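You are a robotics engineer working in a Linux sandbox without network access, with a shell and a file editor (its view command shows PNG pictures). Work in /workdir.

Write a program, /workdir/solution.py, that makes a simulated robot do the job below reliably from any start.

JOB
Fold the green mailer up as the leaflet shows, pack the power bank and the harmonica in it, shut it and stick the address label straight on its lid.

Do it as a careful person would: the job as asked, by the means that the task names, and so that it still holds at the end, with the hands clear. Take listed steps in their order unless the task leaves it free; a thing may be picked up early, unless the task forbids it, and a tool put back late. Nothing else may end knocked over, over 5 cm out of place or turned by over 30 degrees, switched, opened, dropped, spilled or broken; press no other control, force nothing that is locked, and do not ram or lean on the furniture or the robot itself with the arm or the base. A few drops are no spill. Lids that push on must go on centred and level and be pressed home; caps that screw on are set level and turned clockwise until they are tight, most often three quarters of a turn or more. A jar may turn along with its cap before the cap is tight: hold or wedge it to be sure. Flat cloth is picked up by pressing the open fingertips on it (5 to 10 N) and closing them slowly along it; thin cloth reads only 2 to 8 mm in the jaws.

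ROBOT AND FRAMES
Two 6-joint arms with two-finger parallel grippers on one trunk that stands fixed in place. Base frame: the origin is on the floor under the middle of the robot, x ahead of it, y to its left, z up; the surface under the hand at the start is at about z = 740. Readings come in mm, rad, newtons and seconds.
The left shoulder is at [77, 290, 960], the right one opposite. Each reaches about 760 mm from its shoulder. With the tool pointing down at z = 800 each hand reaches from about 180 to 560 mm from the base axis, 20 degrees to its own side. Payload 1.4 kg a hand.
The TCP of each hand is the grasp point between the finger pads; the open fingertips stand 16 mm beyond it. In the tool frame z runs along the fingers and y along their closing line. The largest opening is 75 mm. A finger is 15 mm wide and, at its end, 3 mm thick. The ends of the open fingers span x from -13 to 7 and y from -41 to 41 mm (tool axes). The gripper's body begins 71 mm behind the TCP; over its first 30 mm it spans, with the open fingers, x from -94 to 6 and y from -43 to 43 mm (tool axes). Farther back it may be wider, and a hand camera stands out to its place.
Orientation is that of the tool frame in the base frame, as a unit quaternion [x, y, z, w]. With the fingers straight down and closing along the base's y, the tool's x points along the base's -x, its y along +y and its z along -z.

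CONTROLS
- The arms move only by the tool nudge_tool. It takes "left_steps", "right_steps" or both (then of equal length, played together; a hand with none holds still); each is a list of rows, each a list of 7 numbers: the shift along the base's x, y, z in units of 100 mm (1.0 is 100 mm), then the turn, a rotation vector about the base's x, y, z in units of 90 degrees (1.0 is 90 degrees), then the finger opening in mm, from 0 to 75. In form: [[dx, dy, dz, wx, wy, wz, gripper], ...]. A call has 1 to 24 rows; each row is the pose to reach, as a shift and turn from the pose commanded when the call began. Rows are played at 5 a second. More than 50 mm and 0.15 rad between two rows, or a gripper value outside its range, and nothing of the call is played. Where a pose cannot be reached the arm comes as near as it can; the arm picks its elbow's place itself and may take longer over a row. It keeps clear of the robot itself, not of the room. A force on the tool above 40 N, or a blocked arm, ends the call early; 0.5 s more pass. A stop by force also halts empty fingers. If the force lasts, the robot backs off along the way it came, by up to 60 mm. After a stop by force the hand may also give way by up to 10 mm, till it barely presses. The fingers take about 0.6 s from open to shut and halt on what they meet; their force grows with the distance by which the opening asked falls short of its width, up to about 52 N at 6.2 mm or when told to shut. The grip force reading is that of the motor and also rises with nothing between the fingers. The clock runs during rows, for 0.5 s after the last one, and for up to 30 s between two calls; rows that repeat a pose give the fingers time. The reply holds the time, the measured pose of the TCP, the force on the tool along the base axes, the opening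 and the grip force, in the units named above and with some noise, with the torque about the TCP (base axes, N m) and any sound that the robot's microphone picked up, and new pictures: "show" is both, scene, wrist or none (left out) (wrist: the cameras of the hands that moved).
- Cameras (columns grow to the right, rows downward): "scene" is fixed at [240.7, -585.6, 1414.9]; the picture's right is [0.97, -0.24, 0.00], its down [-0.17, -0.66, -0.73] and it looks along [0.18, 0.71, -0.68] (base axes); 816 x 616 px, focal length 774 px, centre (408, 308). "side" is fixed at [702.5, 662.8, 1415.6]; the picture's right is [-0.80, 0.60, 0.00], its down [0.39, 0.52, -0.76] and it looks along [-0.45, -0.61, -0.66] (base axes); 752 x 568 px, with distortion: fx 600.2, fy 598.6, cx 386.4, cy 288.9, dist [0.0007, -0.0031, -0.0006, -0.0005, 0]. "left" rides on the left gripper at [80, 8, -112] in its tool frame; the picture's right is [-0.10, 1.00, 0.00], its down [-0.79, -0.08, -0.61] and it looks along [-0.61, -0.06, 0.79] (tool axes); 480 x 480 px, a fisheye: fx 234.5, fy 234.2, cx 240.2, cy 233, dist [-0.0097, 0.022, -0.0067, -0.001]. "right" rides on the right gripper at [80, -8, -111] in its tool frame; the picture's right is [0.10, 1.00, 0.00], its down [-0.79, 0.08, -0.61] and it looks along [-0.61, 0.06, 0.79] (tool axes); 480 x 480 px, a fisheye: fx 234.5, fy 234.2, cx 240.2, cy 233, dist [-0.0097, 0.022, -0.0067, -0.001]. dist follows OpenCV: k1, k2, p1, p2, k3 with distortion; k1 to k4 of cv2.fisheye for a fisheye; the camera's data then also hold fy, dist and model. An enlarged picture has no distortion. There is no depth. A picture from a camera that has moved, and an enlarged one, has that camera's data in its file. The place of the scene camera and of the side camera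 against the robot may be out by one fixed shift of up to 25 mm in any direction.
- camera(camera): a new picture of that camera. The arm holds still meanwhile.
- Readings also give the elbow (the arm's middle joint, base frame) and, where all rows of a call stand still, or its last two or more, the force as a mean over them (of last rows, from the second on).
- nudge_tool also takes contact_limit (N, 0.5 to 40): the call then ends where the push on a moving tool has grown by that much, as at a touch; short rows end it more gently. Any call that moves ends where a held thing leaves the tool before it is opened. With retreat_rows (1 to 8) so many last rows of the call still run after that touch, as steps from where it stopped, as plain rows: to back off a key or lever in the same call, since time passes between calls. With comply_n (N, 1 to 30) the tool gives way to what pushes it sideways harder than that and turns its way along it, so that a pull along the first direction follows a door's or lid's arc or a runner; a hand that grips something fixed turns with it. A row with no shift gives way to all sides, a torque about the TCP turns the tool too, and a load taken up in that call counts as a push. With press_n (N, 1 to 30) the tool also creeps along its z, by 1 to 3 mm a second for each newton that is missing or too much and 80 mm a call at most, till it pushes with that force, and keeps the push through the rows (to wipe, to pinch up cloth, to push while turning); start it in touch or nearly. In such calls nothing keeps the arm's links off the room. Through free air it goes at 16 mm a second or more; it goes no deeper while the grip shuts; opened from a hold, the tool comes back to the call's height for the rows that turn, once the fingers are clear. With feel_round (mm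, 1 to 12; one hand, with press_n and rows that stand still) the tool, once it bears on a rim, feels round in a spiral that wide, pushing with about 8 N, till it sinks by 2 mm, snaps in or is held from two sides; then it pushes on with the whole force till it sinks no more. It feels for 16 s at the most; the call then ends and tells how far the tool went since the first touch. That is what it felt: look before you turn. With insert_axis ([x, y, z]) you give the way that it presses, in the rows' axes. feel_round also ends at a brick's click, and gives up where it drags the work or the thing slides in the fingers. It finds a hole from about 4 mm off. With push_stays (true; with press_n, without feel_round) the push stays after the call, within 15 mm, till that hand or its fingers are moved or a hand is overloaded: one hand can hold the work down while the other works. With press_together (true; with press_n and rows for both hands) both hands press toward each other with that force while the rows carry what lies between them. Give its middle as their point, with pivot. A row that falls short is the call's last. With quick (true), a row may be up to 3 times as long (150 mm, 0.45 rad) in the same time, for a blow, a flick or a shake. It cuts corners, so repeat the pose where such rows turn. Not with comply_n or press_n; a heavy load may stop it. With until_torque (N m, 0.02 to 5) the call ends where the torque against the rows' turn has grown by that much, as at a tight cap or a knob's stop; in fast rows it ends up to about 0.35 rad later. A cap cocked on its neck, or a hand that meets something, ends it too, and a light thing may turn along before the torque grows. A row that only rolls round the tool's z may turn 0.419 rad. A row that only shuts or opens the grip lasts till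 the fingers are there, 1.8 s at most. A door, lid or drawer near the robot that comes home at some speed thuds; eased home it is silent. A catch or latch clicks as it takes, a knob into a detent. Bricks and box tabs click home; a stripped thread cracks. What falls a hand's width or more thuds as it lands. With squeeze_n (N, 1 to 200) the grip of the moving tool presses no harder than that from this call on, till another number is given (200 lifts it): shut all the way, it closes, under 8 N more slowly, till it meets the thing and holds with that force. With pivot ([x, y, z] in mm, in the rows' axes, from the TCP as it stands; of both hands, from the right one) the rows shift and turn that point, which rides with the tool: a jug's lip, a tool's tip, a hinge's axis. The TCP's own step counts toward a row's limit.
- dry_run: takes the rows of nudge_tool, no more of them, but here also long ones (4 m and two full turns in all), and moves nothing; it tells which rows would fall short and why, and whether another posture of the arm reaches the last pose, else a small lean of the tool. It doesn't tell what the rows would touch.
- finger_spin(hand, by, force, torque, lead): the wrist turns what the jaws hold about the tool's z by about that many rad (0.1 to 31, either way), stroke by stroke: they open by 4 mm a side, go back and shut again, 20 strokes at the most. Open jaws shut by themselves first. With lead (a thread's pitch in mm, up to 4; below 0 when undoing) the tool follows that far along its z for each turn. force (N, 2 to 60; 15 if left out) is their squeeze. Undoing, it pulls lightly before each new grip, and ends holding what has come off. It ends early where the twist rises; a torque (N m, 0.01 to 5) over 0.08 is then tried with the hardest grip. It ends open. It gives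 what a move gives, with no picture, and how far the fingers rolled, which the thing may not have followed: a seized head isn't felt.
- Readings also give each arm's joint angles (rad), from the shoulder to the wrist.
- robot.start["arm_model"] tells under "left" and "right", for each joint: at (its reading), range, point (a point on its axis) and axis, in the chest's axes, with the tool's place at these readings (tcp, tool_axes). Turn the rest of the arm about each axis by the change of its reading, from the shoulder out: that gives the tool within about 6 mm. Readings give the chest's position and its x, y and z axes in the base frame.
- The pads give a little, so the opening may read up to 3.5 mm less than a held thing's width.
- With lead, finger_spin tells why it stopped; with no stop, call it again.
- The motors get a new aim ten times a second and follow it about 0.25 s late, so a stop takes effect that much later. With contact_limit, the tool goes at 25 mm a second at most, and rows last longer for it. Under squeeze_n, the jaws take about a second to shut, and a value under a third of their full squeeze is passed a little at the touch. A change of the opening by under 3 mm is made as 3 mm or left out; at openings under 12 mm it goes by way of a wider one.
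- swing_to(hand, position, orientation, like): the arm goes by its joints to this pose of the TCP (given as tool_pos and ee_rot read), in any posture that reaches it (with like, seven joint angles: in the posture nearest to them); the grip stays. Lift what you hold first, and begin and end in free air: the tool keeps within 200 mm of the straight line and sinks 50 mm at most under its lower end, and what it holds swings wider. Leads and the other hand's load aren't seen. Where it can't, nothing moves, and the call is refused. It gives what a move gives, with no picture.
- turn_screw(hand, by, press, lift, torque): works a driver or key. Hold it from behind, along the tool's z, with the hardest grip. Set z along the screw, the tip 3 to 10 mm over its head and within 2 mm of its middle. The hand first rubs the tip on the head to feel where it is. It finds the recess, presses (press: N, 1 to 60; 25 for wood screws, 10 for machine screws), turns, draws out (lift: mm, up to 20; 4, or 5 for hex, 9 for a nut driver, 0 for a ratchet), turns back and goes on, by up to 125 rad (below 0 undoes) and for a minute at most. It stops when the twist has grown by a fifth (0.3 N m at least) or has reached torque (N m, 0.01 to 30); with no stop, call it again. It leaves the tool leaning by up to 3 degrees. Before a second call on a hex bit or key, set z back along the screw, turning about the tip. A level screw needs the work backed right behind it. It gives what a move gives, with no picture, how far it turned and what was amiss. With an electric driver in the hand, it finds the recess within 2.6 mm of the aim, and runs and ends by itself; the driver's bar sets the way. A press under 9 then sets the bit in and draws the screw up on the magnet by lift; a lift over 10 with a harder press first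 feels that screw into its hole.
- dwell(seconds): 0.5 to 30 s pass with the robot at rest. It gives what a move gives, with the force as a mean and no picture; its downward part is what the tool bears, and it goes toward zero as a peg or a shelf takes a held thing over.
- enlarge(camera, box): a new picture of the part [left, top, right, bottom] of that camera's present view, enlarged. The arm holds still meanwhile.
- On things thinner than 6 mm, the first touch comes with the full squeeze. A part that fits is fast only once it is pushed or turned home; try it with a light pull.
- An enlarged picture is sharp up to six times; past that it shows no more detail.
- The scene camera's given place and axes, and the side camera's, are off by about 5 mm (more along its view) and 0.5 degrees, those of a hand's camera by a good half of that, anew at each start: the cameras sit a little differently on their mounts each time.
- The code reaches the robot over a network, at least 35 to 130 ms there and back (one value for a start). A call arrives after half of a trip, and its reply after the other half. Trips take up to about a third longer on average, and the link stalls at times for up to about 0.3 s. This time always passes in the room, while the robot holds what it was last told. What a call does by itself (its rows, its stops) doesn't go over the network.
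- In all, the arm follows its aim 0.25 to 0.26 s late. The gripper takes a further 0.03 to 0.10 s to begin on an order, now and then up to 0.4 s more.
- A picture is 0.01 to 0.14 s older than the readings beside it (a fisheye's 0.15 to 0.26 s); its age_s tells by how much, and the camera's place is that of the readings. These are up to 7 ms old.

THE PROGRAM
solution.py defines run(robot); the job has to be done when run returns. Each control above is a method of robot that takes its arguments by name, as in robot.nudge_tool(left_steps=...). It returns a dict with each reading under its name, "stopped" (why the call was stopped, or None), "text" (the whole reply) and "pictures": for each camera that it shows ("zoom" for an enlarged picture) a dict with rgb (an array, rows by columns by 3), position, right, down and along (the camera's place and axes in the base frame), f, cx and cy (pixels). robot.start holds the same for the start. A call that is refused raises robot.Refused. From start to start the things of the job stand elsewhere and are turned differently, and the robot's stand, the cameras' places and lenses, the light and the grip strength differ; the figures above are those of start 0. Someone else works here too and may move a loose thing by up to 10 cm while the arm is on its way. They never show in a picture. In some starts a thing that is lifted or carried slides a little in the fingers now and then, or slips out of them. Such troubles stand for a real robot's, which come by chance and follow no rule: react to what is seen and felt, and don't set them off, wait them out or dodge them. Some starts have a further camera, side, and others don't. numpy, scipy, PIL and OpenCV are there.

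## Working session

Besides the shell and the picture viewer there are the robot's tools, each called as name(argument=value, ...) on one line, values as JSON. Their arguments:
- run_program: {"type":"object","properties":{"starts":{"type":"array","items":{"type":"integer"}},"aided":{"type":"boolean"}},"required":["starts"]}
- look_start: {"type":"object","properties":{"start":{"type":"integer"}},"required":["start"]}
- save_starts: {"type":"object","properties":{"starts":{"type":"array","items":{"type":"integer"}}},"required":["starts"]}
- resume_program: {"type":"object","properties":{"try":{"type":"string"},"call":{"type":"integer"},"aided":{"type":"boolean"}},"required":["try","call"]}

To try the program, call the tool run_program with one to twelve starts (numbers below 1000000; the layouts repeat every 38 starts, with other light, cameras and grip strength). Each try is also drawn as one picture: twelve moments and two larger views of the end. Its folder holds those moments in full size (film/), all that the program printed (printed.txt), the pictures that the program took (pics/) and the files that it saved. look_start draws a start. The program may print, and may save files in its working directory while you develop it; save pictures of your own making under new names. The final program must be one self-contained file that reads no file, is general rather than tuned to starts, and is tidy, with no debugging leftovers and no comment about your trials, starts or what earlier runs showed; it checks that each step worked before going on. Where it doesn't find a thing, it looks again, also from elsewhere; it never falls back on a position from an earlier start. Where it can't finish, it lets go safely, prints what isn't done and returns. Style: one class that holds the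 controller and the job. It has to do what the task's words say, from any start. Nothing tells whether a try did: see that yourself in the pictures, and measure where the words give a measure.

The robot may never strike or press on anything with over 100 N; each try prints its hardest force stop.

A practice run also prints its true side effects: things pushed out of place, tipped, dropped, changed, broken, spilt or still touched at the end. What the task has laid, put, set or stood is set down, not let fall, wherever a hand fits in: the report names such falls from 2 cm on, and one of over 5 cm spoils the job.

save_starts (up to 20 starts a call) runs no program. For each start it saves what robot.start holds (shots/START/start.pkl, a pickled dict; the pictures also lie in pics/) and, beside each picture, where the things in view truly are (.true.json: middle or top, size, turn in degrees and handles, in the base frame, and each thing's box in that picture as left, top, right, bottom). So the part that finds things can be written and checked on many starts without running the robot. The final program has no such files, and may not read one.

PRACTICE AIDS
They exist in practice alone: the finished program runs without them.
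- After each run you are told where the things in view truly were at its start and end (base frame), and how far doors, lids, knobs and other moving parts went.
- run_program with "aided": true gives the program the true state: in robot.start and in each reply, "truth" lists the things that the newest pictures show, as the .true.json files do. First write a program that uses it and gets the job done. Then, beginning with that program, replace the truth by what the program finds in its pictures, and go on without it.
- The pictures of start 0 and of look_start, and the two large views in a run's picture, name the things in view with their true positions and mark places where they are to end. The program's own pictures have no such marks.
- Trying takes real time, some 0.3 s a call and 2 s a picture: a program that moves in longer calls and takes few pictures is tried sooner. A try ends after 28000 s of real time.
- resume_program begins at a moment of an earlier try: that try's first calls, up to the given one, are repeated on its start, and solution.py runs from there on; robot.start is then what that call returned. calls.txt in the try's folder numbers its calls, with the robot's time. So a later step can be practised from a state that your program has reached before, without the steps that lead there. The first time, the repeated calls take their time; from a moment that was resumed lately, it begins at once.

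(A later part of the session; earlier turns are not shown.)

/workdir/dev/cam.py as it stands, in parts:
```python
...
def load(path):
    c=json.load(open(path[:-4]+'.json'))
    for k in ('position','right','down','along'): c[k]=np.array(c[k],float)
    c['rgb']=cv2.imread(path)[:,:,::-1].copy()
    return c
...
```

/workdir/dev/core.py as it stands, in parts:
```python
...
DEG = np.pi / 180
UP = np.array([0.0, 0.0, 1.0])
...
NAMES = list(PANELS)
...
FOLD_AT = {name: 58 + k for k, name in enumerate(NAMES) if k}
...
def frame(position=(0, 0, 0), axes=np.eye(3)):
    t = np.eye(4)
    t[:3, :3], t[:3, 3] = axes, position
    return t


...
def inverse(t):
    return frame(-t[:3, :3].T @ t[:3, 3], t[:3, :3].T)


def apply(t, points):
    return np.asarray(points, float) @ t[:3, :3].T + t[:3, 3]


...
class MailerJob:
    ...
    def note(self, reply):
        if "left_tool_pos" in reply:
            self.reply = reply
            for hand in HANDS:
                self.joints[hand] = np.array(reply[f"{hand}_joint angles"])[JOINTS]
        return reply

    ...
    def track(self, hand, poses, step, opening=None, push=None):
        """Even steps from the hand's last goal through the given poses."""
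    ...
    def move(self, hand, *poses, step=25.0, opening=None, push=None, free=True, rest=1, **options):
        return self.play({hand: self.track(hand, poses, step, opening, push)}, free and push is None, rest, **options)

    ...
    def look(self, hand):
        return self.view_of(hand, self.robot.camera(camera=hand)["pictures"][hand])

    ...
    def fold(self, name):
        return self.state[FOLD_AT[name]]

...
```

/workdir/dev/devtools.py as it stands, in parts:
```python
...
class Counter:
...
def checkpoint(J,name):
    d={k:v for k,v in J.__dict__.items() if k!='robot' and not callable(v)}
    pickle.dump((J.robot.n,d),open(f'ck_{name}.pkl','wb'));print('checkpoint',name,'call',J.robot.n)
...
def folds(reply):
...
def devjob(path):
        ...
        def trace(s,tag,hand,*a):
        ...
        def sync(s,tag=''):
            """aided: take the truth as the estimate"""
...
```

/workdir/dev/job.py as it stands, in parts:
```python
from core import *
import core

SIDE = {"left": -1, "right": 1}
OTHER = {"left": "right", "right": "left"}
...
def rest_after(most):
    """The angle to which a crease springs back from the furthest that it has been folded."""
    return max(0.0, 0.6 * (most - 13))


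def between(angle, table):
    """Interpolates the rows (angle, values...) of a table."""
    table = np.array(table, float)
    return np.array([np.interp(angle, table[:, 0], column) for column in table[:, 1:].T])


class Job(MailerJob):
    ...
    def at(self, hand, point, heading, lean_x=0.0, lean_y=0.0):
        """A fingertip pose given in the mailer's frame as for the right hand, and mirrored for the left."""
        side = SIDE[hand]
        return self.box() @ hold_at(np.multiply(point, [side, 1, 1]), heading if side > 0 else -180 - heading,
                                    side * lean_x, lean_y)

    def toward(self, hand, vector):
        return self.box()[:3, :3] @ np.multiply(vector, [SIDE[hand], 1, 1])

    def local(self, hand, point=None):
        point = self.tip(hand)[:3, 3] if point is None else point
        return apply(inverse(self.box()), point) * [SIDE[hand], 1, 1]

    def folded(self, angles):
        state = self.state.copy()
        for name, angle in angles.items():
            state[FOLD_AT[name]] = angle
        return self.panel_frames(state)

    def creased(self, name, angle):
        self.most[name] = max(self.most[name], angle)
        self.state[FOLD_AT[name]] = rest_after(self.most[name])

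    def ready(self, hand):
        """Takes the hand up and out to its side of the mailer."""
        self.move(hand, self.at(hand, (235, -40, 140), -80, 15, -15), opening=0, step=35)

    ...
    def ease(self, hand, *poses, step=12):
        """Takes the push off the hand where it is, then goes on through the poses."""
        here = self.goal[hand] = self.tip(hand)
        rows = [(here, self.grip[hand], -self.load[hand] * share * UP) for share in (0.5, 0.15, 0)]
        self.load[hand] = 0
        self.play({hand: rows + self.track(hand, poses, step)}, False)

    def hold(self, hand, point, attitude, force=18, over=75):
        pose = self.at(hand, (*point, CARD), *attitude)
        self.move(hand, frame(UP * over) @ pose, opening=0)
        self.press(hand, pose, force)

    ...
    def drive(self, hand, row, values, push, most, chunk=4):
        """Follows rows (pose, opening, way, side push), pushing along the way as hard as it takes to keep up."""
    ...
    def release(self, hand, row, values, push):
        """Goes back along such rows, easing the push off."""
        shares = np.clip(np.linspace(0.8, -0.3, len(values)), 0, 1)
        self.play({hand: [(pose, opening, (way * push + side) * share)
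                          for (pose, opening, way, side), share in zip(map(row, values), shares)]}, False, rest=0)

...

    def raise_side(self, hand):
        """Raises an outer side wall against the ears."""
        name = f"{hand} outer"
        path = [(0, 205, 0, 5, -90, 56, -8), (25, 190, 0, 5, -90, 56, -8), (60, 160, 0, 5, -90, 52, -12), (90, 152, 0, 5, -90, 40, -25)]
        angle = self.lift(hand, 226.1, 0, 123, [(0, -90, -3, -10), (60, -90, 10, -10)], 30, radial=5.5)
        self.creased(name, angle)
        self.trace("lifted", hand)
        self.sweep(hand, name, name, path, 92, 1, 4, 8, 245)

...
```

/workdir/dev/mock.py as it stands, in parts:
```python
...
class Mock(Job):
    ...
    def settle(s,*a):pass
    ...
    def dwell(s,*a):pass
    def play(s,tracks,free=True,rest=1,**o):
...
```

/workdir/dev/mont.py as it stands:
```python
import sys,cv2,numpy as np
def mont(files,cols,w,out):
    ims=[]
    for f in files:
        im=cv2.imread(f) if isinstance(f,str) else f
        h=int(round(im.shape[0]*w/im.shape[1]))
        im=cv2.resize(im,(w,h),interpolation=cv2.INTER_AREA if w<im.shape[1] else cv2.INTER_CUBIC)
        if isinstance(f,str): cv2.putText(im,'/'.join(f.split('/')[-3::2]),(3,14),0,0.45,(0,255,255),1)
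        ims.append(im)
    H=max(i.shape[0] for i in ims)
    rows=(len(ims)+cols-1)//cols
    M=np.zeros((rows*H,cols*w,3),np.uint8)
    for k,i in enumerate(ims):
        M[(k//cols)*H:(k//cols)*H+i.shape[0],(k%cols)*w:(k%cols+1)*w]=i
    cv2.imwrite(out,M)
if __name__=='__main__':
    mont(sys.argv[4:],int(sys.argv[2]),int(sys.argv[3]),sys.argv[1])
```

View /workdir/runs/043_start29/film.png

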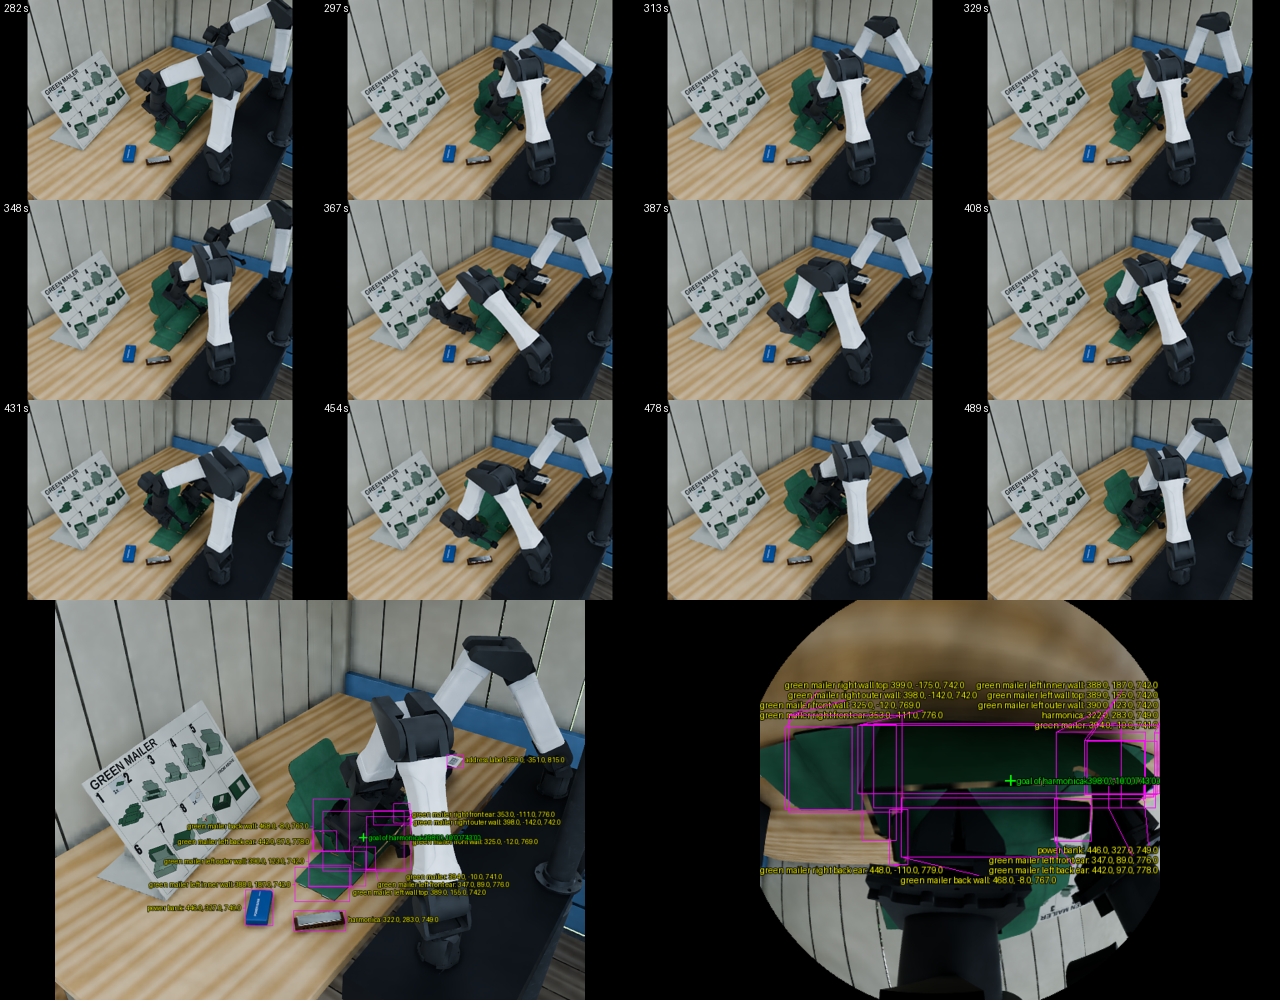

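```bash
cd /workdir; python3 - <<'E'
s=open('dev/job.py').read()
i=s.index('    def raise_side(self, hand):')
s=s[:i]+'''    def riding(self, name, pose, nominal, actual):
        """Carries a pose along with a panel from one set of fold angles to another."""
        return self.folded(actual)[name] @ inverse(self.folded(nominal)[name]) @ pose

    def front_grip(self, hand, angle=90.0):
        return self.riding("front", self.at(hand, (58, -58.9, 32), 0, 14, 0), {"front": 90}, {"front": angle})

    def take_front(self, hand):
        """Takes the front wall between the fingers and sets it upright."""
        pose = self.front_grip(hand, self.fold("front"))
        self.move(hand, frame(UP * 30) @ pose @ frame([0, 0, -45]), opening=36)
        self.move(hand, pose @ frame([0, 0, -40]), step=15)
        self.settle(hand, 2)
        self.move(hand, pose, step=10)
        self.play({hand: [(pose, opening, None) for opening in (20, 8, 0, 0, 0)]}, False)
        self.trace("front taken", hand, self.reply[f"{hand}_opening"])
        self.move(hand, self.front_grip(hand, 88), step=5, push=-4 * UP)
        self.state[FOLD_AT["front"]] = 88

    def roll_side(self, hand):
        """Raises a side, rolls it over the ears with one finger while the other backs it, and pinches it home."""
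        other = OTHER[hand]
        names = [f"{hand} {part}" for part in ("outer", "top", "inner")]
        path = [(8, 208, -22, 5, -90, 56, -8), (45, 210, -16, 5, -90, 45, -10), (90, 210, -8, 5, -90, 22, -15),
                (150, 210, -6, 3, -90, 0, -22), (180, 210, -6, 1.5, -90, 0, -24)]

        def row(total, back=0.0):
            frames = self.folded({name: np.clip(total - 90 * k, -90 * (k == 0), 90) for k, name in enumerate(names)})
            x, y, off, *attitude = between(total, path)
            x, y, z = self.local(hand, apply(frames[names[2]], [x * SIDE[hand], y, -off]))
            opening = np.clip(np.interp(total, [185, 205], [113, 105]) - x, 0, 64)
            pose = self.at(hand, (x, y, max(z, 6)), *attitude)
            pose = pose @ frame([0, opening / 2 * np.sign(pose[:3, 1] @ self.toward(hand, [1, 0, 0])), -back])
            way = frames[names[2]][:3, 2] if total < 180 else -UP
            return pose, opening, way, self.toward(hand, [np.interp(total, [170, 200], [0, -1.5]), 0, 0])

        self.take_front(other)
        grip = self.front_grip(other, 88)
        self.move(other, frame(UP * 32) @ grip, step=8, free=False)
        self.trace("box up", other)
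        under = row(0)[0]
        outside = frame(self.toward(hand, [30, 0, 0])) @ under
        self.move(hand, frame(UP * 60) @ outside, opening=0)
        self.move(hand, outside, step=12)
        self.settle(hand, 2)
        self.move(hand, under, step=10)
        self.trace("under", hand)
        self.play({other: self.track(other, [grip], 6) + [(grip, 0, -force * UP) for force in (4, 9, 15)]}, False)
        self.load[other] = 15
        self.trace("box down", other)
        push, behind = self.drive(hand, row, np.arange(6, 262, 4), 1.0, 6)
        self.trace("rolled", hand)
        pose = row(270)[0]
        self.play({hand: [(pose, opening, -UP) for opening in (12, 6, 0, 0, 0)]}, False)
        self.trace("pinched", hand, self.reply[f"{hand}_opening"], self.reply["text"].count("click"))
        self.move(hand, pose, opening=30, rest=2, free=False)
        self.move(hand, pose @ frame([0, 0, -70]), step=12)
        for name in names:
            self.state[FOLD_AT[name]] = 90
        self.ready(hand)
        self.ease(other)
        self.move(other, grip, opening=30, rest=2, free=False)
        self.move(other, grip @ frame([0, 0, -70]), step=12)
        self.ready(other)
'''
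open('dev/job.py','w').write(s)
E
cat > dev/m1.py <<'E'
from mock import *
for x in(390,425):
    print(x);J=Mock(x);J.reply=dict(J.reply,text='');J.creased('back',145);J.creased('front',148);J.creased('right wing',55)
    for n in NAMES:
        if 'ear' in n:J.creased(n,163)
    J.roll_side('left')
E
cd dev; python3 m1.py; cd ..
cat > solution.py <<'E'
import sys
sys.path.insert(0,'/workdir/dev')
from job import *
from devtools import *
def run(robot):
    J=devjob('/workdir/runs/043_start29/ck_e.pkl')(robot)
    J.quiet=False;J.shots=('rolled','pinched')
    J.roll_side('left');J.look('left');J.sync('side');checkpoint(J,'f')
E
```

```text
390
  roll_side:313/take_front:291 r:front -2 ([2,4,-28],[58,-64,32])
  roll_side:313/take_front:293 r:front -4 ([-4,4,-28],[58,-61,32])
  roll_side:319 l:feeder -7 [238,-22,66]
  roll_side:320 l:feeder -29 [238,-22,6]
  roll_side:327/drive:127 l:left inner 5 ([2,4,-28],[208,-22,7])
  roll_side:327/drive:127 arms 0 [85,-6,77]
  roll_side:327/drive:127 arms -6 [84,-6,63]
  roll_side:327/drive:127 arms -11 [82,-6,51]
  roll_side:327/drive:127 arms -13 [82,-6,42]
  roll_side:327/drive:127 l:left front ear 4 ([2,23,-28],[86,-6,30])
  roll_side:330 l:left front ear -2 ([-4,-4,-28],[100,-6,18])
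  roll_side:330 l:left back ear 1 ([-27,-4,-28],[100,-6,18])
425
  roll_side:313/take_front:291 r:front -2 ([2,4,-28],[58,-64,32])
  roll_side:313/take_front:293 r:front -4 ([-4,4,-28],[58,-61,32])
  roll_side:319 l:feeder -7 [238,-22,66]
  roll_side:320 l:feeder -29 [238,-22,6]
  roll_side:327/drive:127 l:left inner 5 ([2,4,-28],[208,-22,7])
  roll_side:327/drive:127 arms 0 [85,-6,77]
  roll_side:327/drive:127 arms -6 [84,-6,63]
  roll_side:327/drive:127 arms -10 [82,-6,42]
  roll_side:327/drive:127 l:left front ear 4 ([2,23,-28],[86,-6,30])
  roll_side:330 l:left front ear -2 ([-4,-4,-28],[100,-6,18])
  roll_side:330 l:left back ear 1 ([-27,-4,-28],[100,-6,18])
```

```bash
cd /workdir; sed -i 's/self.at(hand, (58, -58.9, 32), 0, 14, 0)/self.at(hand, (60, -58.9, 36), 0, 23, 0)/' dev/job.py; cd dev; python3 m1.py | grep -v feeder
```

```text
390
  roll_side:313/take_front:291 r:front -1 ([2,4,-28],[60,-64,36])
  roll_side:327/drive:127 l:left inner 5 ([2,4,-28],[208,-22,7])
  roll_side:327/drive:127 l:left front ear 4 ([2,23,-28],[86,-6,30])
  roll_side:330 l:left front ear -2 ([-4,-4,-28],[100,-6,18])
  roll_side:330 l:left back ear 1 ([-27,-4,-28],[100,-6,18])
425
  roll_side:313/take_front:291 r:front -1 ([2,4,-28],[60,-64,36])
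  roll_side:327/drive:127 l:left inner 5 ([2,4,-28],[208,-22,7])
  roll_side:327/drive:127 l:left front ear 4 ([2,23,-28],[86,-6,30])
  roll_side:330 l:left front ear -2 ([-4,-4,-28],[100,-6,18])
  roll_side:330 l:left back ear 1 ([-27,-4,-28],[100,-6,18])
```

resume_program(try="runs/043_start29", call=232, aided=true)

```text
start 29: the program ran to its end; ended at 495 s after 41 calls; force stops 0; side effects: none; picture: runs/044_start29/film.png
truly, at the start (base frame, mm): green mailer middle [404.0, -6.0, 741.0], turned -78.0 degrees; power bank middle [446.0, 327.0, 749.0], turned -57.0 degrees; green mailer inside top [408.0, -6.0, 743.0], turned -78.0 degrees; harmonica middle [325.0, 286.0, 749.0], turned -133.0 degrees; address label middle [359.0, -351.0, 815.0], turned -85.0 degrees; green mailer right front ear middle [345.0, -148.0, 741.0], turned to -0.0 degrees (shut 90.0, open 0.0); green mailer left inner wall middle [364.0, 186.0, 741.0], turned to 0.0 degrees (shut 90.0, open 0.0); green mailer left wall top middle [370.0, 155.0, 741.0], turned to 0.0 degrees (shut 90.0, open 0.0); green mailer front wall middle [318.0, -24.0, 741.0], turned to 0.0 degrees (shut 90.0, open 0.0); green mailer left outer wall middle [377.0, 123.0, 741.0], turned to -0.0 degrees (shut 90.0, open 0.0); green mailer right outer wall middle [431.0, -136.0, 741.0], turned to -0.0 degrees (shut 90.0, open 0.0); green mailer right wall top middle [438.0, -168.0, 741.0], turned to 0.0 degrees (shut 90.0, open 0.0); green mailer left back ear middle [463.0, 135.0, 741.0], turned to 0.0 degrees (shut 90.0, open 0.0); green mailer right inner wall middle [445.0, -199.0, 741.0], turned to 0.0 degrees (shut 90.0, open 0.0); green mailer left front ear middle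 [293.0, 99.0, 741.0], turned to -0.0 degrees (shut 90.0, open 0.0); green mailer right back ear middle [515.0, -112.0, 741.0], turned to 0.0 degrees (shut 90.0, open 0.0)
truly, at the end (base frame, mm): green mailer middle [389.0, -14.0, 741.0], turned -87.0 degrees; power bank middle [446.0, 327.0, 749.0], turned -57.0 degrees; green mailer inside top [393.0, -13.0, 743.0], turned -87.0 degrees; harmonica middle [325.0, 259.0, 749.0], turned -132.0 degrees; address label middle [359.0, -351.0, 815.0], turned -85.0 degrees; green mailer left wall top middle [382.0, 127.0, 790.0], turned to 22.7 degrees (shut 90.0, open 0.0); green mailer left inner wall middle [383.0, 106.0, 812.0], turned to 64.2 degrees (shut 90.0, open 0.0); label feeder middle [400.0, -347.0, 777.0], turned -85.0 degrees; green mailer right inner wall middle [400.0, -210.0, 743.0], turned to 0.0 degrees (shut 90.0, open 0.0); green mailer right wall top middle [398.0, -178.0, 742.0], turned to 0.3 degrees (shut 90.0, open 0.0); green mailer right front ear middle [357.0, -116.0, 773.0], turned to 89.6 degrees (shut 90.0, open 0.0); green mailer left outer wall middle [383.0, 108.0, 764.0], turned to 51.4 degrees (shut 90.0, open 0.0); green mailer left front ear middle [346.0, 84.0, 773.0], turned to 90.2 degrees (shut 90.0, open 0.0); green mailer right outer wall middle [396.0, -146.0, 742.0], turned to 0.5 degrees (shut 90.0, open 0.0); green mailer right lid wing middle [497.0, -119.0, 850.0], turned to 24.5 degrees (shut 90.0, open 0.0); green mailer right back ear middle [442.0, -113.0, 778.0], turned to 85.2 degrees (shut 90.0, open 0.0)
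truly, parts that move: green mailer right front ear turns from 90 (shut) to 0 (open) degrees: -0 at the start, -4.2 to 162.1 on the way, 89.6 at the end; green mailer left inner wall turns from 90 (shut) to 0 (open) degrees: 0 at the start, 0 to 108.1 on the way, 64.2 at the end; green mailer left wall top turns from 90 (shut) to 0 (open) degrees: 0 at the start, -0.3 to 47.8 on the way, 22.7 at the end; green mailer front wall turns from 90 (shut) to 0 (open) degrees: 0 at the start, 0 to 88.3 on the way, 80.9 at the end; green mailer left outer wall turns from 90 (shut) to 0 (open) degrees: -0 at the start, -0 to 91.1 on the way, 51.4 at the end; green mailer right outer wall turns from 90 (shut) to 0 (open) degrees: -0 at the start, -0 to 0.6 on the way, 0.5 at the end; green mailer right wall top turns from 90 (shut) to 0 (open) degrees: 0 at the start, 0 to 0.4 on the way, 0.3 at the end; green mailer left back ear turns from 90 (shut) to 0 (open) degrees: 0 at the start, -2.4 to 145.6 on the way, 78.3 at the end
#239 front taken 2.6 err [-3.1  4.6  2.1] {Rfrontear:90,front:70,Rbackear:85,back:60,Lfrontear:90,box:(0,6,1,0)}
#241 box up err [-0.6  1.2 -1.6] {Rfrontear:90,front:75,Rbackear:85,back:60,Lfrontear:90,box:(5,0,0,13)}
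#245 under err [ 1.5 -0.9 -0.2] {Rfrontear:90,front:76,Louter:2,Rbackear:85,Lfrontear:90,Lbackear:77,back:60,box:(10,-2,0,12)}
#246 box down err [ 4.3 -3.5  1.3] {Linner:3,Rfrontear:90,front:88,Ltop:3,Louter:6,Rbackear:85,Lfrontear:90,Lbackear:77,back:60,box:(9,-2,-1,0)}
   18 0.7 1.0 {Linner:6,Rfrontear:90,front:88,Ltop:7,Louter:13,Rbackear:85,Lfrontear:90,Lbackear:77,back:60,box:(9,-2,-1,0)};   34 -0.2 1.1 {Linner:7,Ltop:8,Louter:26};   50 -0.6 1.1 {Linner:8,Ltop:9,Louter:39};   66 -0.4 1.0 {Linner:7,Ltop:8,Louter:54,back:61};   82 -0.5 0.9 {Linner:6,Ltop:7,Louter:71,Lbackear:79};   98 -0.9 0.8 {Linner:5,Ltop:6,Louter:85,Lbackear:87};   114 1.2 0.6 {Linner:6,Ltop:8,Louter:90,Lbackear:91};   130 2.8 0.9 {Linner:13,Ltop:19,Lbackear:93};   146 1.0 1.4 {Linner:14,Ltop:41,Lbackear:97};   162 4.1 1.5 {Ltop:48,Linner:24,Lbackear:98};   178 6.4 2.3 {Ltop:38,Linner:55,Lfrontear:91,Lbackear:96};   194 10.3 3.4 {Ltop:27,Linner:77,Louter:91,Lfrontear:108,Lbackear:95,back:62};   210 12.6 5.3 {Linner:93,Ltop:19,Lfrontear:104,Lbackear:93};   226 20.6 6.0 {Linner:102,Ltop:12,Lfrontear:98,Lbackear:92};   242 27.8 6.0 {Linner:107,Ltop:9,Lfrontear:95,Lbackear:91,box:(9,-1,-1,0)};   258 31.9 6.0 {Linner:108,Ltop:8,Louter:90,Lfrontear:91,Lbackear:90};#263 rolled err [-18.0   3.3  31.9] {Linner:108,Ltop:8,Louter:90,Lfrontear:91,Rfrontear:90,front:88,Lbackear:90,Rbackear:85,back:62,box:(9,-1,-1,0)}
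#265 pinched 35.4 0 err [-21.7   4.4  34.3] {Ltop:8,Linner:108,Louter:90,Lfrontear:90,Rfrontear:90,front:88,Lbackear:90,Rbackear:85,back:64,box:(9,-1,-1,0)}
side #273 [389.0, -14.0, 741.0] -87.0 0 {'Ltop': 22.7, 'Linner': 64.2, 'Rfront ear': 89.6, 'Louter': 51.4, 'Lfront ear': 90.2, 'Rwing': 24.5, 'Rback ear': 85.2, 'back': 63.9, 'front': 80.8}
checkpoint f call 273
```

```bash
cd /workdir; ls runs/044_start29/pics runs/044_start29/film; python3 dev/mont.py view/a.png 3 430 runs/044_start29/pics/*.png
```

```text
runs/044_start29/film:
00_282s.png
01_297s.png
02_313s.png
03_329s.png
04_348s.png
05_367s.png
06_387s.png
07_408s.png
08_432s.png
09_454s.png
10_482s.png
11_495s.png

runs/044_start29/pics:
278_left.json
278_left.png
311_zoom.json
311_zoom.png
314_zoom.json
314_zoom.png
322_left.json
322_left.png
```

View /workdir/view/a.png

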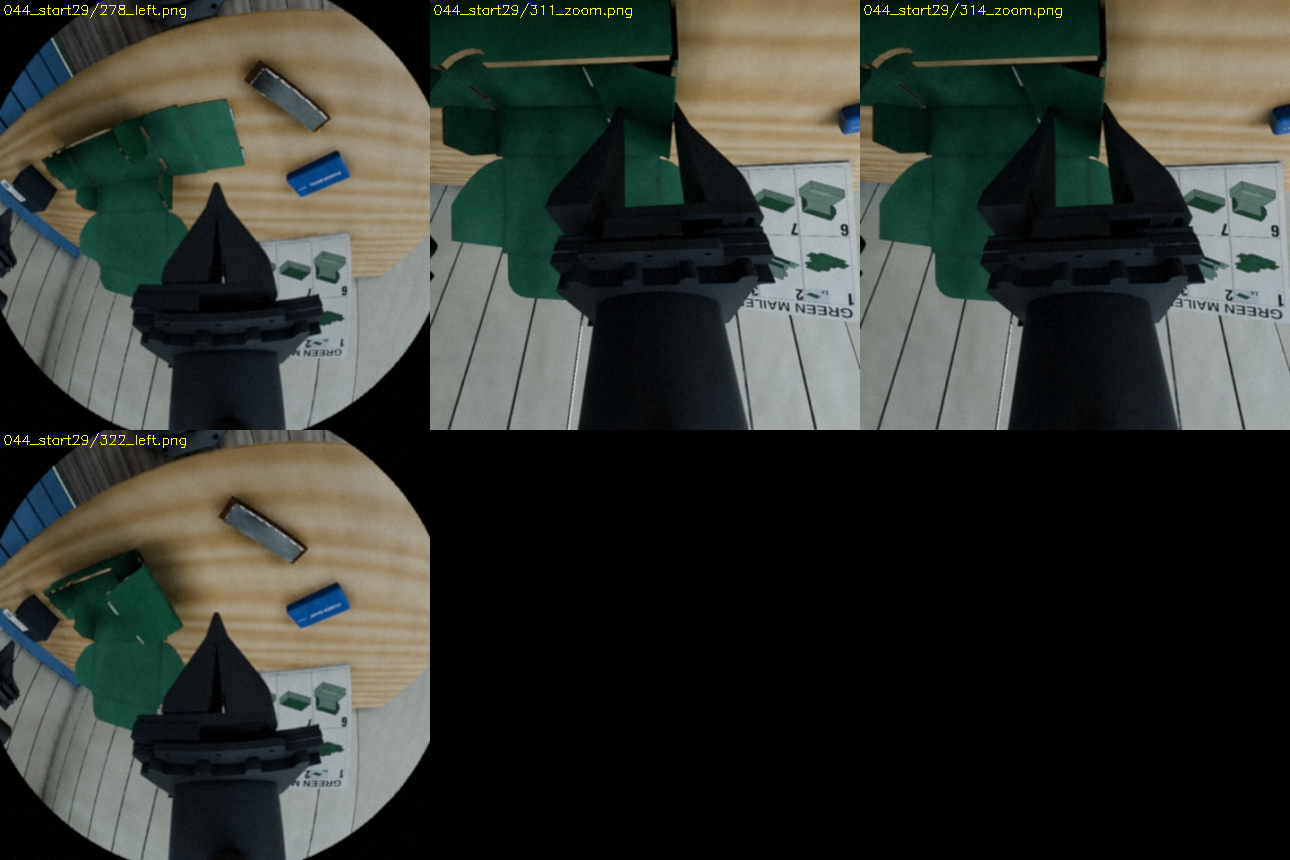

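```bash
cd /workdir
cat > solution.py <<'E'
import sys
sys.path.insert(0,'/workdir/dev')
from job import *
from devtools import *
def run(robot):
    J=devjob('/workdir/runs/037_start29/ck_a2.pkl')(robot)
    J.quiet=True;self=J;hand='right';other='left'
    J.look('right');J.sync('begin')
    def row(angle):
        c, s = np.cos(angle * DEG), np.sin(angle * DEG)
        attitude = between(angle, [(45, 0, 8, -40), (90, 0, 20, -32), (150, 0, 24, -22)])
        pose = self.at(hand, (62, -58.9 - 49 * c - 4 * s, 1.5 + 49 * s - 4 * c), *attitude)
        return pose, 0, self.toward(hand, [0, s, c]), 0
    self.hold(other, (45, 12), (-25, 28, -18), 21, over=70)
    first = self.fold("front") - 22
    self.move(hand, frame(self.toward(hand, [0, -18, 50])) @ row(first)[0], opening=0)
    self.move(hand, frame(self.toward(hand, [0, -18, 0])) @ row(first)[0], row(first)[0], step=10)
    import time
    for last,most,wait in((151,11,0),(151,11,30),(151,11,60),(163,17,0),(171,22,0)):
        push, behind = self.drive(hand, row, np.arange(first + 4, last, 4), 0.5, most)
        self.trace("swept", hand, push,behind)
        t=time.time()
        for k in range(wait//30):J.note(J.robot.dwell(seconds=30))
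        if wait:self.trace("waited", hand,time.time()-t)
        self.release(hand, row, np.arange(140, 55, -8), push)
        J.note(J.robot.dwell(seconds=2))
        self.trace("rest", hand)
        first=60
E
```

```text
(no output)
```

resume_program(try="runs/037_start29", call=91, aided=true)

```text
start 29: the program ran to its end; ended at 369 s after 69 calls; force stops 0; side effects: parcel is still touched; parcel front is still touched; picture: runs/045_start29/film.png
truly, at the start (base frame, mm): green mailer middle [404.0, -6.0, 741.0], turned -78.0 degrees; power bank middle [446.0, 327.0, 749.0], turned -57.0 degrees; green mailer inside top [408.0, -6.0, 743.0], turned -78.0 degrees; harmonica middle [325.0, 286.0, 749.0], turned -133.0 degrees; address label middle [359.0, -351.0, 815.0], turned -85.0 degrees; green mailer right front ear middle [345.0, -148.0, 741.0], turned to -0.0 degrees (shut 90.0, open 0.0); green mailer left inner wall middle [364.0, 186.0, 741.0], turned to 0.0 degrees (shut 90.0, open 0.0); green mailer left wall top middle [370.0, 155.0, 741.0], turned to 0.0 degrees (shut 90.0, open 0.0); green mailer front wall middle [318.0, -24.0, 741.0], turned to 0.0 degrees (shut 90.0, open 0.0); green mailer left outer wall middle [377.0, 123.0, 741.0], turned to -0.0 degrees (shut 90.0, open 0.0); green mailer right outer wall middle [431.0, -136.0, 741.0], turned to -0.0 degrees (shut 90.0, open 0.0); green mailer right wall top middle [438.0, -168.0, 741.0], turned to 0.0 degrees (shut 90.0, open 0.0); green mailer left back ear middle [463.0, 135.0, 741.0], turned to 0.0 degrees (shut 90.0, open 0.0); green mailer right inner wall middle [445.0, -199.0, 741.0], turned to 0.0 degrees (shut 90.0, open 0.0); green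 mailer left front ear middle [293.0, 99.0, 741.0], turned to -0.0 degrees (shut 90.0, open 0.0); green mailer right back ear middle [515.0, -112.0, 741.0], turned to 0.0 degrees (shut 90.0, open 0.0)
truly, at the end (base frame, mm): green mailer middle [397.0, -8.0, 741.0], turned -88.0 degrees; power bank middle [446.0, 327.0, 749.0], turned -57.0 degrees; green mailer inside top [401.0, -8.0, 743.0], turned -88.0 degrees; harmonica middle [325.0, 286.0, 749.0], turned -133.0 degrees; address label middle [359.0, -351.0, 815.0], turned -85.0 degrees; green mailer front wall middle [361.0, -9.0, 758.0], turned to 144.9 degrees (shut 90.0, open 0.0); green mailer right front ear middle [356.0, -130.0, 771.0], turned to -39.2 degrees (shut 90.0, open 0.0); green mailer left outer wall middle [391.0, 124.0, 741.0], turned to 0.0 degrees (shut 90.0, open 0.0); green mailer left front ear middle [346.0, 110.0, 771.0], turned to -39.2 degrees (shut 90.0, open 0.0); green mailer back wall middle [484.0, -4.0, 747.0], turned to 10.9 degrees (shut 90.0, open 0.0); green mailer left back ear middle [476.0, 120.0, 755.0], turned to 19.3 degrees (shut 90.0, open 0.0); green mailer left wall top middle [390.0, 157.0, 742.0], turned to 0.1 degrees (shut 90.0, open 0.0); green mailer right outer wall middle [402.0, -140.0, 741.0], turned to -0.0 degrees (shut 90.0, open 0.0); green mailer left inner wall middle [389.0, 189.0, 742.0], turned to -0.0 degrees (shut 90.0, open 0.0); green mailer right wall top middle [403.0, -173.0, 742.0], turned to 0.1 degrees (shut 90.0, open 0.0); green mailer right inner wall middle [405.0, -204.0, 742.0], turned to -0.0 degrees (shut 90.0, open 0.0)
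truly, parts that move: green mailer right front ear turns from 90 (shut) to 0 (open) degrees: -0 at the start, -75 to -0 on the way, -39.2 at the end; green mailer left inner wall turns from 90 (shut) to 0 (open) degrees: 0 at the start, 0 to 0 on the way, -0 at the end; green mailer left wall top turns from 90 (shut) to 0 (open) degrees: 0 at the start, 0 to 0.1 on the way, 0.1 at the end; green mailer front wall turns from 90 (shut) to 0 (open) degrees: 0 at the start, 0 to 160.1 on the way, 144.9 at the end; green mailer left outer wall turns from 90 (shut) to 0 (open) degrees: -0 at the start, -0 to 0.1 on the way, 0 at the end; green mailer right outer wall turns from 90 (shut) to 0 (open) degrees: -0 at the start, -0 to 0.1 on the way, -0 at the end; green mailer right wall top turns from 90 (shut) to 0 (open) degrees: 0 at the start, 0 to 0.1 on the way, 0.1 at the end; green mailer left back ear turns from 90 (shut) to 0 (open) degrees: 0 at the start, 0 to 19.5 on the way, 19.3 at the end
begin #92 [396.0, -8.0, 753.0] -88.0 11 {'front': 53.9, 'back': 11.0}
#109 swept 9.3 4.2 err [ 0.2 -7.4  0.3] {Rfrontear:-14,front:142,Lfrontear:-14,back:11,Lbackear:19}
#111 rest err [-1.2  0.2  0.1] {Rfrontear:-2,front:80,back:11,Lfrontear:-2,Lbackear:19}
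#120 swept 7.6 6.0 err [-0.9 -6.0  3.4] {Rfrontear:-11,front:140,Lfrontear:-11,back:11,Lbackear:19}
#121 waited 56.1 err [-0.9 -2.4 -0.4] {Rfrontear:-27,front:146,Lfrontear:-27,back:11,Lbackear:19}
#123 rest err [-1.2  1.5  0.9] {front:141,Rfrontear:-18,Lfrontear:-18,back:11,Lbackear:19}
#132 swept 5.3 5.1 err [-0.8 -2.1  4.7] {Rfrontear:-17,front:142,Lfrontear:-17,back:11,Lbackear:19}
#134 waited 115.3 err [-0.5  1.0  1.6] {Rfrontear:-28,front:146,Lfrontear:-28,back:11,Lbackear:19}
#136 rest err [-0.5 -1.2 -0.2] {front:144,Rfrontear:-24,Lfrontear:-24,back:11,Lbackear:19}
#146 swept 5.7 2.3 err [ 0.6 -1.4  2.0] {Rfrontear:-61,front:156,Lfrontear:-61,back:11,Lbackear:19}
#148 rest err [-0.3 -0.1 -0.3] {front:144,Rfrontear:-30,Lfrontear:-30,back:11,Lbackear:19}
#158 swept 5.5 4.9 err [-0.3 -4.3  4.1] {Rfrontear:-75,front:160,Lfrontear:-75,back:11,Lbackear:19}
#160 rest err [-0.6  0.9  0.0] {front:145,Rfrontear:-39,Lfrontear:-39,back:11,Lbackear:19}
```

```bash
cd /workdir; python3 -c "
import cv2
im=cv2.imread('runs/045_start29/film.png');print(im.shape);cv2.imwrite('view/a.png',im[600:])"; tail -5 runs/045_start29/calls.txt; grep -n -i -E "click|sound|crack|thud" -r runs/045_start29/calls.txt | head
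```

```text
(1000, 1280, 3)
156 361.5 s nudge_tool
157 362.3 s nudge_tool
158 363.1 s nudge_tool
159 366.1 s nudge_tool
160 368.6 s dwell
```

View /workdir/view/a.png

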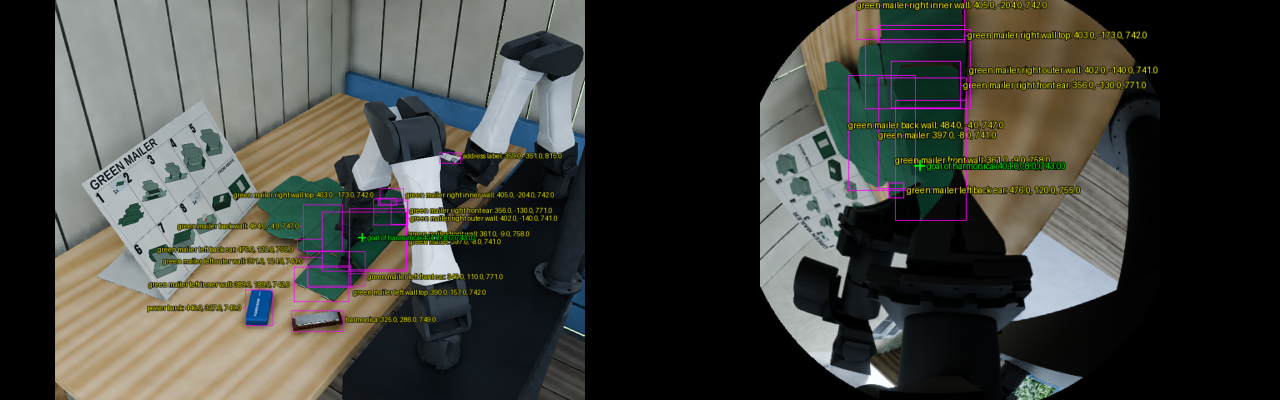

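```bash
cd /workdir; cat > solution.py <<'E'
import sys
sys.path.insert(0,'/workdir/dev')
from devtools import *
def run(robot):
    for k in range(3):
        r=robot.nudge_tool(left_steps=[[0.04*j,0.03*j,0.1*j,0,0,0,0] for j in range(1,6)])
        print(folds(r))
E
```

```text
(no output)
```

resume_program(try="runs/045_start29", call=123, aided=true)

```text
start 29: the program ran to its end; ended at 261 s after 3 calls; force stops 0; side effects: none; picture: runs/046_start29/film.png
truly, at the start (base frame, mm): green mailer middle [404.0, -6.0, 741.0], turned -78.0 degrees; power bank middle [446.0, 327.0, 749.0], turned -57.0 degrees; green mailer inside top [408.0, -6.0, 743.0], turned -78.0 degrees; harmonica middle [325.0, 286.0, 749.0], turned -133.0 degrees; address label middle [359.0, -351.0, 815.0], turned -85.0 degrees; green mailer right front ear middle [345.0, -148.0, 741.0], turned to -0.0 degrees (shut 90.0, open 0.0); green mailer left inner wall middle [364.0, 186.0, 741.0], turned to 0.0 degrees (shut 90.0, open 0.0); green mailer left wall top middle [370.0, 155.0, 741.0], turned to 0.0 degrees (shut 90.0, open 0.0); green mailer front wall middle [318.0, -24.0, 741.0], turned to 0.0 degrees (shut 90.0, open 0.0); green mailer left outer wall middle [377.0, 123.0, 741.0], turned to -0.0 degrees (shut 90.0, open 0.0); green mailer right outer wall middle [431.0, -136.0, 741.0], turned to -0.0 degrees (shut 90.0, open 0.0); green mailer right wall top middle [438.0, -168.0, 741.0], turned to 0.0 degrees (shut 90.0, open 0.0); green mailer left back ear middle [463.0, 135.0, 741.0], turned to 0.0 degrees (shut 90.0, open 0.0); green mailer right inner wall middle [445.0, -199.0, 741.0], turned to 0.0 degrees (shut 90.0, open 0.0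); green mailer left front ear middle [293.0, 99.0, 741.0], turned to -0.0 degrees (shut 90.0, open 0.0); green mailer right back ear middle [515.0, -112.0, 741.0], turned to 0.0 degrees (shut 90.0, open 0.0)
truly, at the end (base frame, mm): green mailer middle [374.0, 41.0, 752.0], turned -86.0 degrees; power bank middle [446.0, 327.0, 749.0], turned -57.0 degrees; green mailer inside top [378.0, 41.0, 753.0], turned -86.0 degrees; harmonica middle [321.0, 292.0, 749.0], turned -141.0 degrees; address label middle [359.0, -351.0, 815.0], turned -85.0 degrees; green mailer right front ear middle [324.0, -89.0, 790.0], turned to -9.5 degrees (shut 90.0, open 0.0); green mailer left outer wall middle [365.0, 173.0, 752.0], turned to 0.1 degrees (shut 90.0, open 0.0); green mailer left front ear middle [305.0, 162.0, 790.0], turned to -12.7 degrees (shut 90.0, open 0.0); green mailer left wall top middle [362.0, 205.0, 752.0], turned to 0.1 degrees (shut 90.0, open 0.0); green mailer right outer wall middle [383.0, -91.0, 752.0], turned to 0.0 degrees (shut 90.0, open 0.0); green mailer right wall top middle [385.0, -124.0, 752.0], turned to 0.1 degrees (shut 90.0, open 0.0); green mailer left back ear middle [451.0, 171.0, 751.0], turned to 19.2 degrees (shut 90.0, open 0.0); green mailer left inner wall middle [360.0, 237.0, 752.0], turned to -0.0 degrees (shut 90.0, open 0.0); green mailer front wall middle [319.0, 37.0, 790.0], turned to 87.2 degrees (shut 90.0, open 0.0); green mailer right inner wall middle [388.0, -155.0, 752.0], turned to -0.0 degrees (shut 90.0, open 0.0); green mailer back wall middle [461.0, 47.0, 742.0], turned to 10.3 degrees (shut 90.0, open 0.0)
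truly, parts that move: green mailer right front ear turns from 90 (shut) to 0 (open) degrees: -0 at the start, -27.3 to -0 on the way, -9.5 at the end; green mailer left inner wall turns from 90 (shut) to 0 (open) degrees: 0 at the start, 0 to 0 on the way, -0 at the end; green mailer left wall top turns from 90 (shut) to 0 (open) degrees: 0 at the start, 0 to 0.1 on the way, 0.1 at the end; green mailer front wall turns from 90 (shut) to 0 (open) degrees: 0 at the start, 0 to 146.1 on the way, 87.2 at the end; green mailer left outer wall turns from 90 (shut) to 0 (open) degrees: -0 at the start, -0 to 0.1 on the way, 0.1 at the end; green mailer right outer wall turns from 90 (shut) to 0 (open) degrees: -0 at the start, -0 to -0 on the way, 0 at the end; green mailer right wall top turns from 90 (shut) to 0 (open) degrees: 0 at the start, 0 to 0.1 on the way, 0.1 at the end; green mailer left back ear turns from 90 (shut) to 0 (open) degrees: 0 at the start, 0 to 19.3 on the way, 19.2 at the end
{'right front ear': -12.7, 'left outer': 0.0, 'front': 87.1, 'back': 10.6, 'left front ear': -12.7, 'left back ear': 19.2, 'right outer': 0.0, 'left top': 0.1, 'right top': 0.1, 'left inner': -0.0, 'right inner': -0.0}
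{'right front ear': -9.5, 'left outer': 0.1, 'left front ear': -12.7, 'left top': 0.1, 'right outer': 0.0, 'left inner': -0.0, 'right top': 0.1, 'left back ear': 19.2, 'front': 87.2, 'right inner': -0.0, 'back': 10.3}
{'right front ear': -9.5, 'left outer': 0.1, 'left front ear': -12.7, 'left top': 0.1, 'right outer': 0.0, 'right top': 0.1, 'left back ear': 19.2, 'left inner': -0.0, 'front': 87.2, 'right inner': -0.0, 'back': 10.3}
```

```bash
cd /workdir
python3 - <<'E'
s=open('dev/job.py').read()
i=s.index('    def take_front(self, hand):');j=s.index('    def roll_side(self, hand):')
s=s[:i]+'''    def take(self, hand, pose):
        """Takes a panel between the fingers, and tells whether they hold it."""
        self.move(hand, frame(UP * 30) @ pose @ frame([0, 0, -45]), opening=36)
        self.move(hand, pose @ frame([0, 0, -40]), step=15)
        self.settle(hand, 2)
        self.move(hand, pose, step=10)
        self.play({hand: [(pose, opening, None) for opening in (20, 8, 0, 0, 0)]}, False)
        self.trace("taken", hand, self.reply[f"{hand}_opening"])
        return 1 < self.reply[f"{hand}_opening"] < 6

    def drop(self, hand):
        """Opens the fingers where they are and draws them back."""
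        self.ease(hand)
        self.move(hand, self.goal[hand], opening=30, rest=2, free=False)
        self.move(hand, self.goal[hand] @ frame([0, 0, -60]), step=12)

    def take_front(self, hand):
        """Takes the front wall between the fingers and sets it upright."""
        self.take(hand, self.front_grip(hand, self.fold("front")))
        self.move(hand, self.front_grip(hand, 89), step=5, push=-6 * UP)
        self.load[hand] = 6
        self.state[FOLD_AT["front"]] = 89

    def raise_back(self, hand):
        """Sets the back wall upright by one of its ears."""
        name = f"{hand} back ear"

        def pose(wall, ear):
            return self.riding(name, self.at(hand, (99.9, 24, 30), -90, 0, -40), {"back": 90, name: 90}, {"back": wall, name: ear})

        self.take(hand, pose(self.fold("back"), self.fold(name)))
        self.move(hand, *[pose(angle, 88) for angle in np.linspace(self.fold("back"), 92, 4)], step=5, push=-3 * UP)
        self.trace("back up", hand)
        self.move(hand, pose(82, 88), step=5, free=False)
        self.drop(hand)
        self.state[FOLD_AT["back"]] = rest_after(self.most["back"])

'''+s[j:]
s=s.replace('''        self.take_front(other)
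        grip = self.front_grip(other, 88)
        self.move(other, frame(UP * 32) @ grip, step=8, free=False)
''','''        grip = self.front_grip(other, 89)
        self.move(other, frame(UP * 40) @ grip, step=8, free=False)
''').replace("(8, 208, -22, 5, -90, 56, -8), (45, 210, -16, 5, -90, 45, -10)","(8, 208, -22, 5, -90, 42, -8), (45, 210, -16, 5, -90, 38, -10)")
s=s.replace('''        self.trace("box down", other)
''','''        self.trace("box down", other)
        checkpoint(self, 'down')
''').replace("import core\n","import core\nfrom devtools import checkpoint\n")
s=s.replace('''        self.ease(other)
        self.move(other, grip, opening=30, rest=2, free=False)
        self.move(other, grip @ frame([0, 0, -70]), step=12)
        self.ready(other)
''','')
open('dev/job.py','w').write(s)
E
cat > dev/m1.py <<'E'
from mock import *
import job;job.checkpoint=lambda *a:0
for x in(390,):
    print(x);J=Mock(x);J.reply=dict(J.reply,text='');J.creased('back',145);J.creased('front',148);J.creased('right wing',55);J.state[FOLD_AT['back']]=58
    for n in NAMES:
        if 'ear' in n:J.creased(n,163)
    J.take_front('right');J.raise_back('left');J.roll_side('left')
E
cd dev; python3 m1.py; cd ..
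cat > solution.py <<'E'
import sys
sys.path.insert(0,'/workdir/dev')
from job import *
from devtools import *
def run(robot):
    J=devjob('/workdir/runs/043_start29/ck_e.pkl')(robot)
    J.quiet=False;J.shots=('rolled','pinched')
    J.take_front('right');J.raise_back('left');J.ready('left');J.look('left');J.sync('up')
    J.roll_side('left');J.look('left');J.sync('side');checkpoint(J,'f')
E
```

```text
390
  take_front:303/take:291 r:front -1 ([2,4,-28],[60,-64,36])
  raise_back:315/take:287 r:front -1 ([2,4,-28],[216,-29,137])
  raise_back:315/take:291 l:left back ear 2 ([2,4,-28],[100,44,44])
  raise_back:316 l:left front ear 4 ([2,-4,-28],[101,23,29])
  raise_back:316 l:left back ear -1 ([-10,-4,-28],[101,35,39])
  roll_side:340 r:front 5 ([2,4,-28],[60,-60,44])
  roll_side:344 l:feeder 2 [238,-22,66]
  roll_side:345 l:feeder -12 [238,-22,30]
  roll_side:349 r:front -1 ([2,4,-28],[60,-60,36])
  roll_side:353/drive:128 l:left front ear 4 ([2,23,-28],[86,-6,30])
  roll_side:356 l:left front ear -2 ([-4,-4,-28],[100,-6,18])
  roll_side:356 l:left back ear 1 ([-27,-4,-28],[100,-6,18])
```

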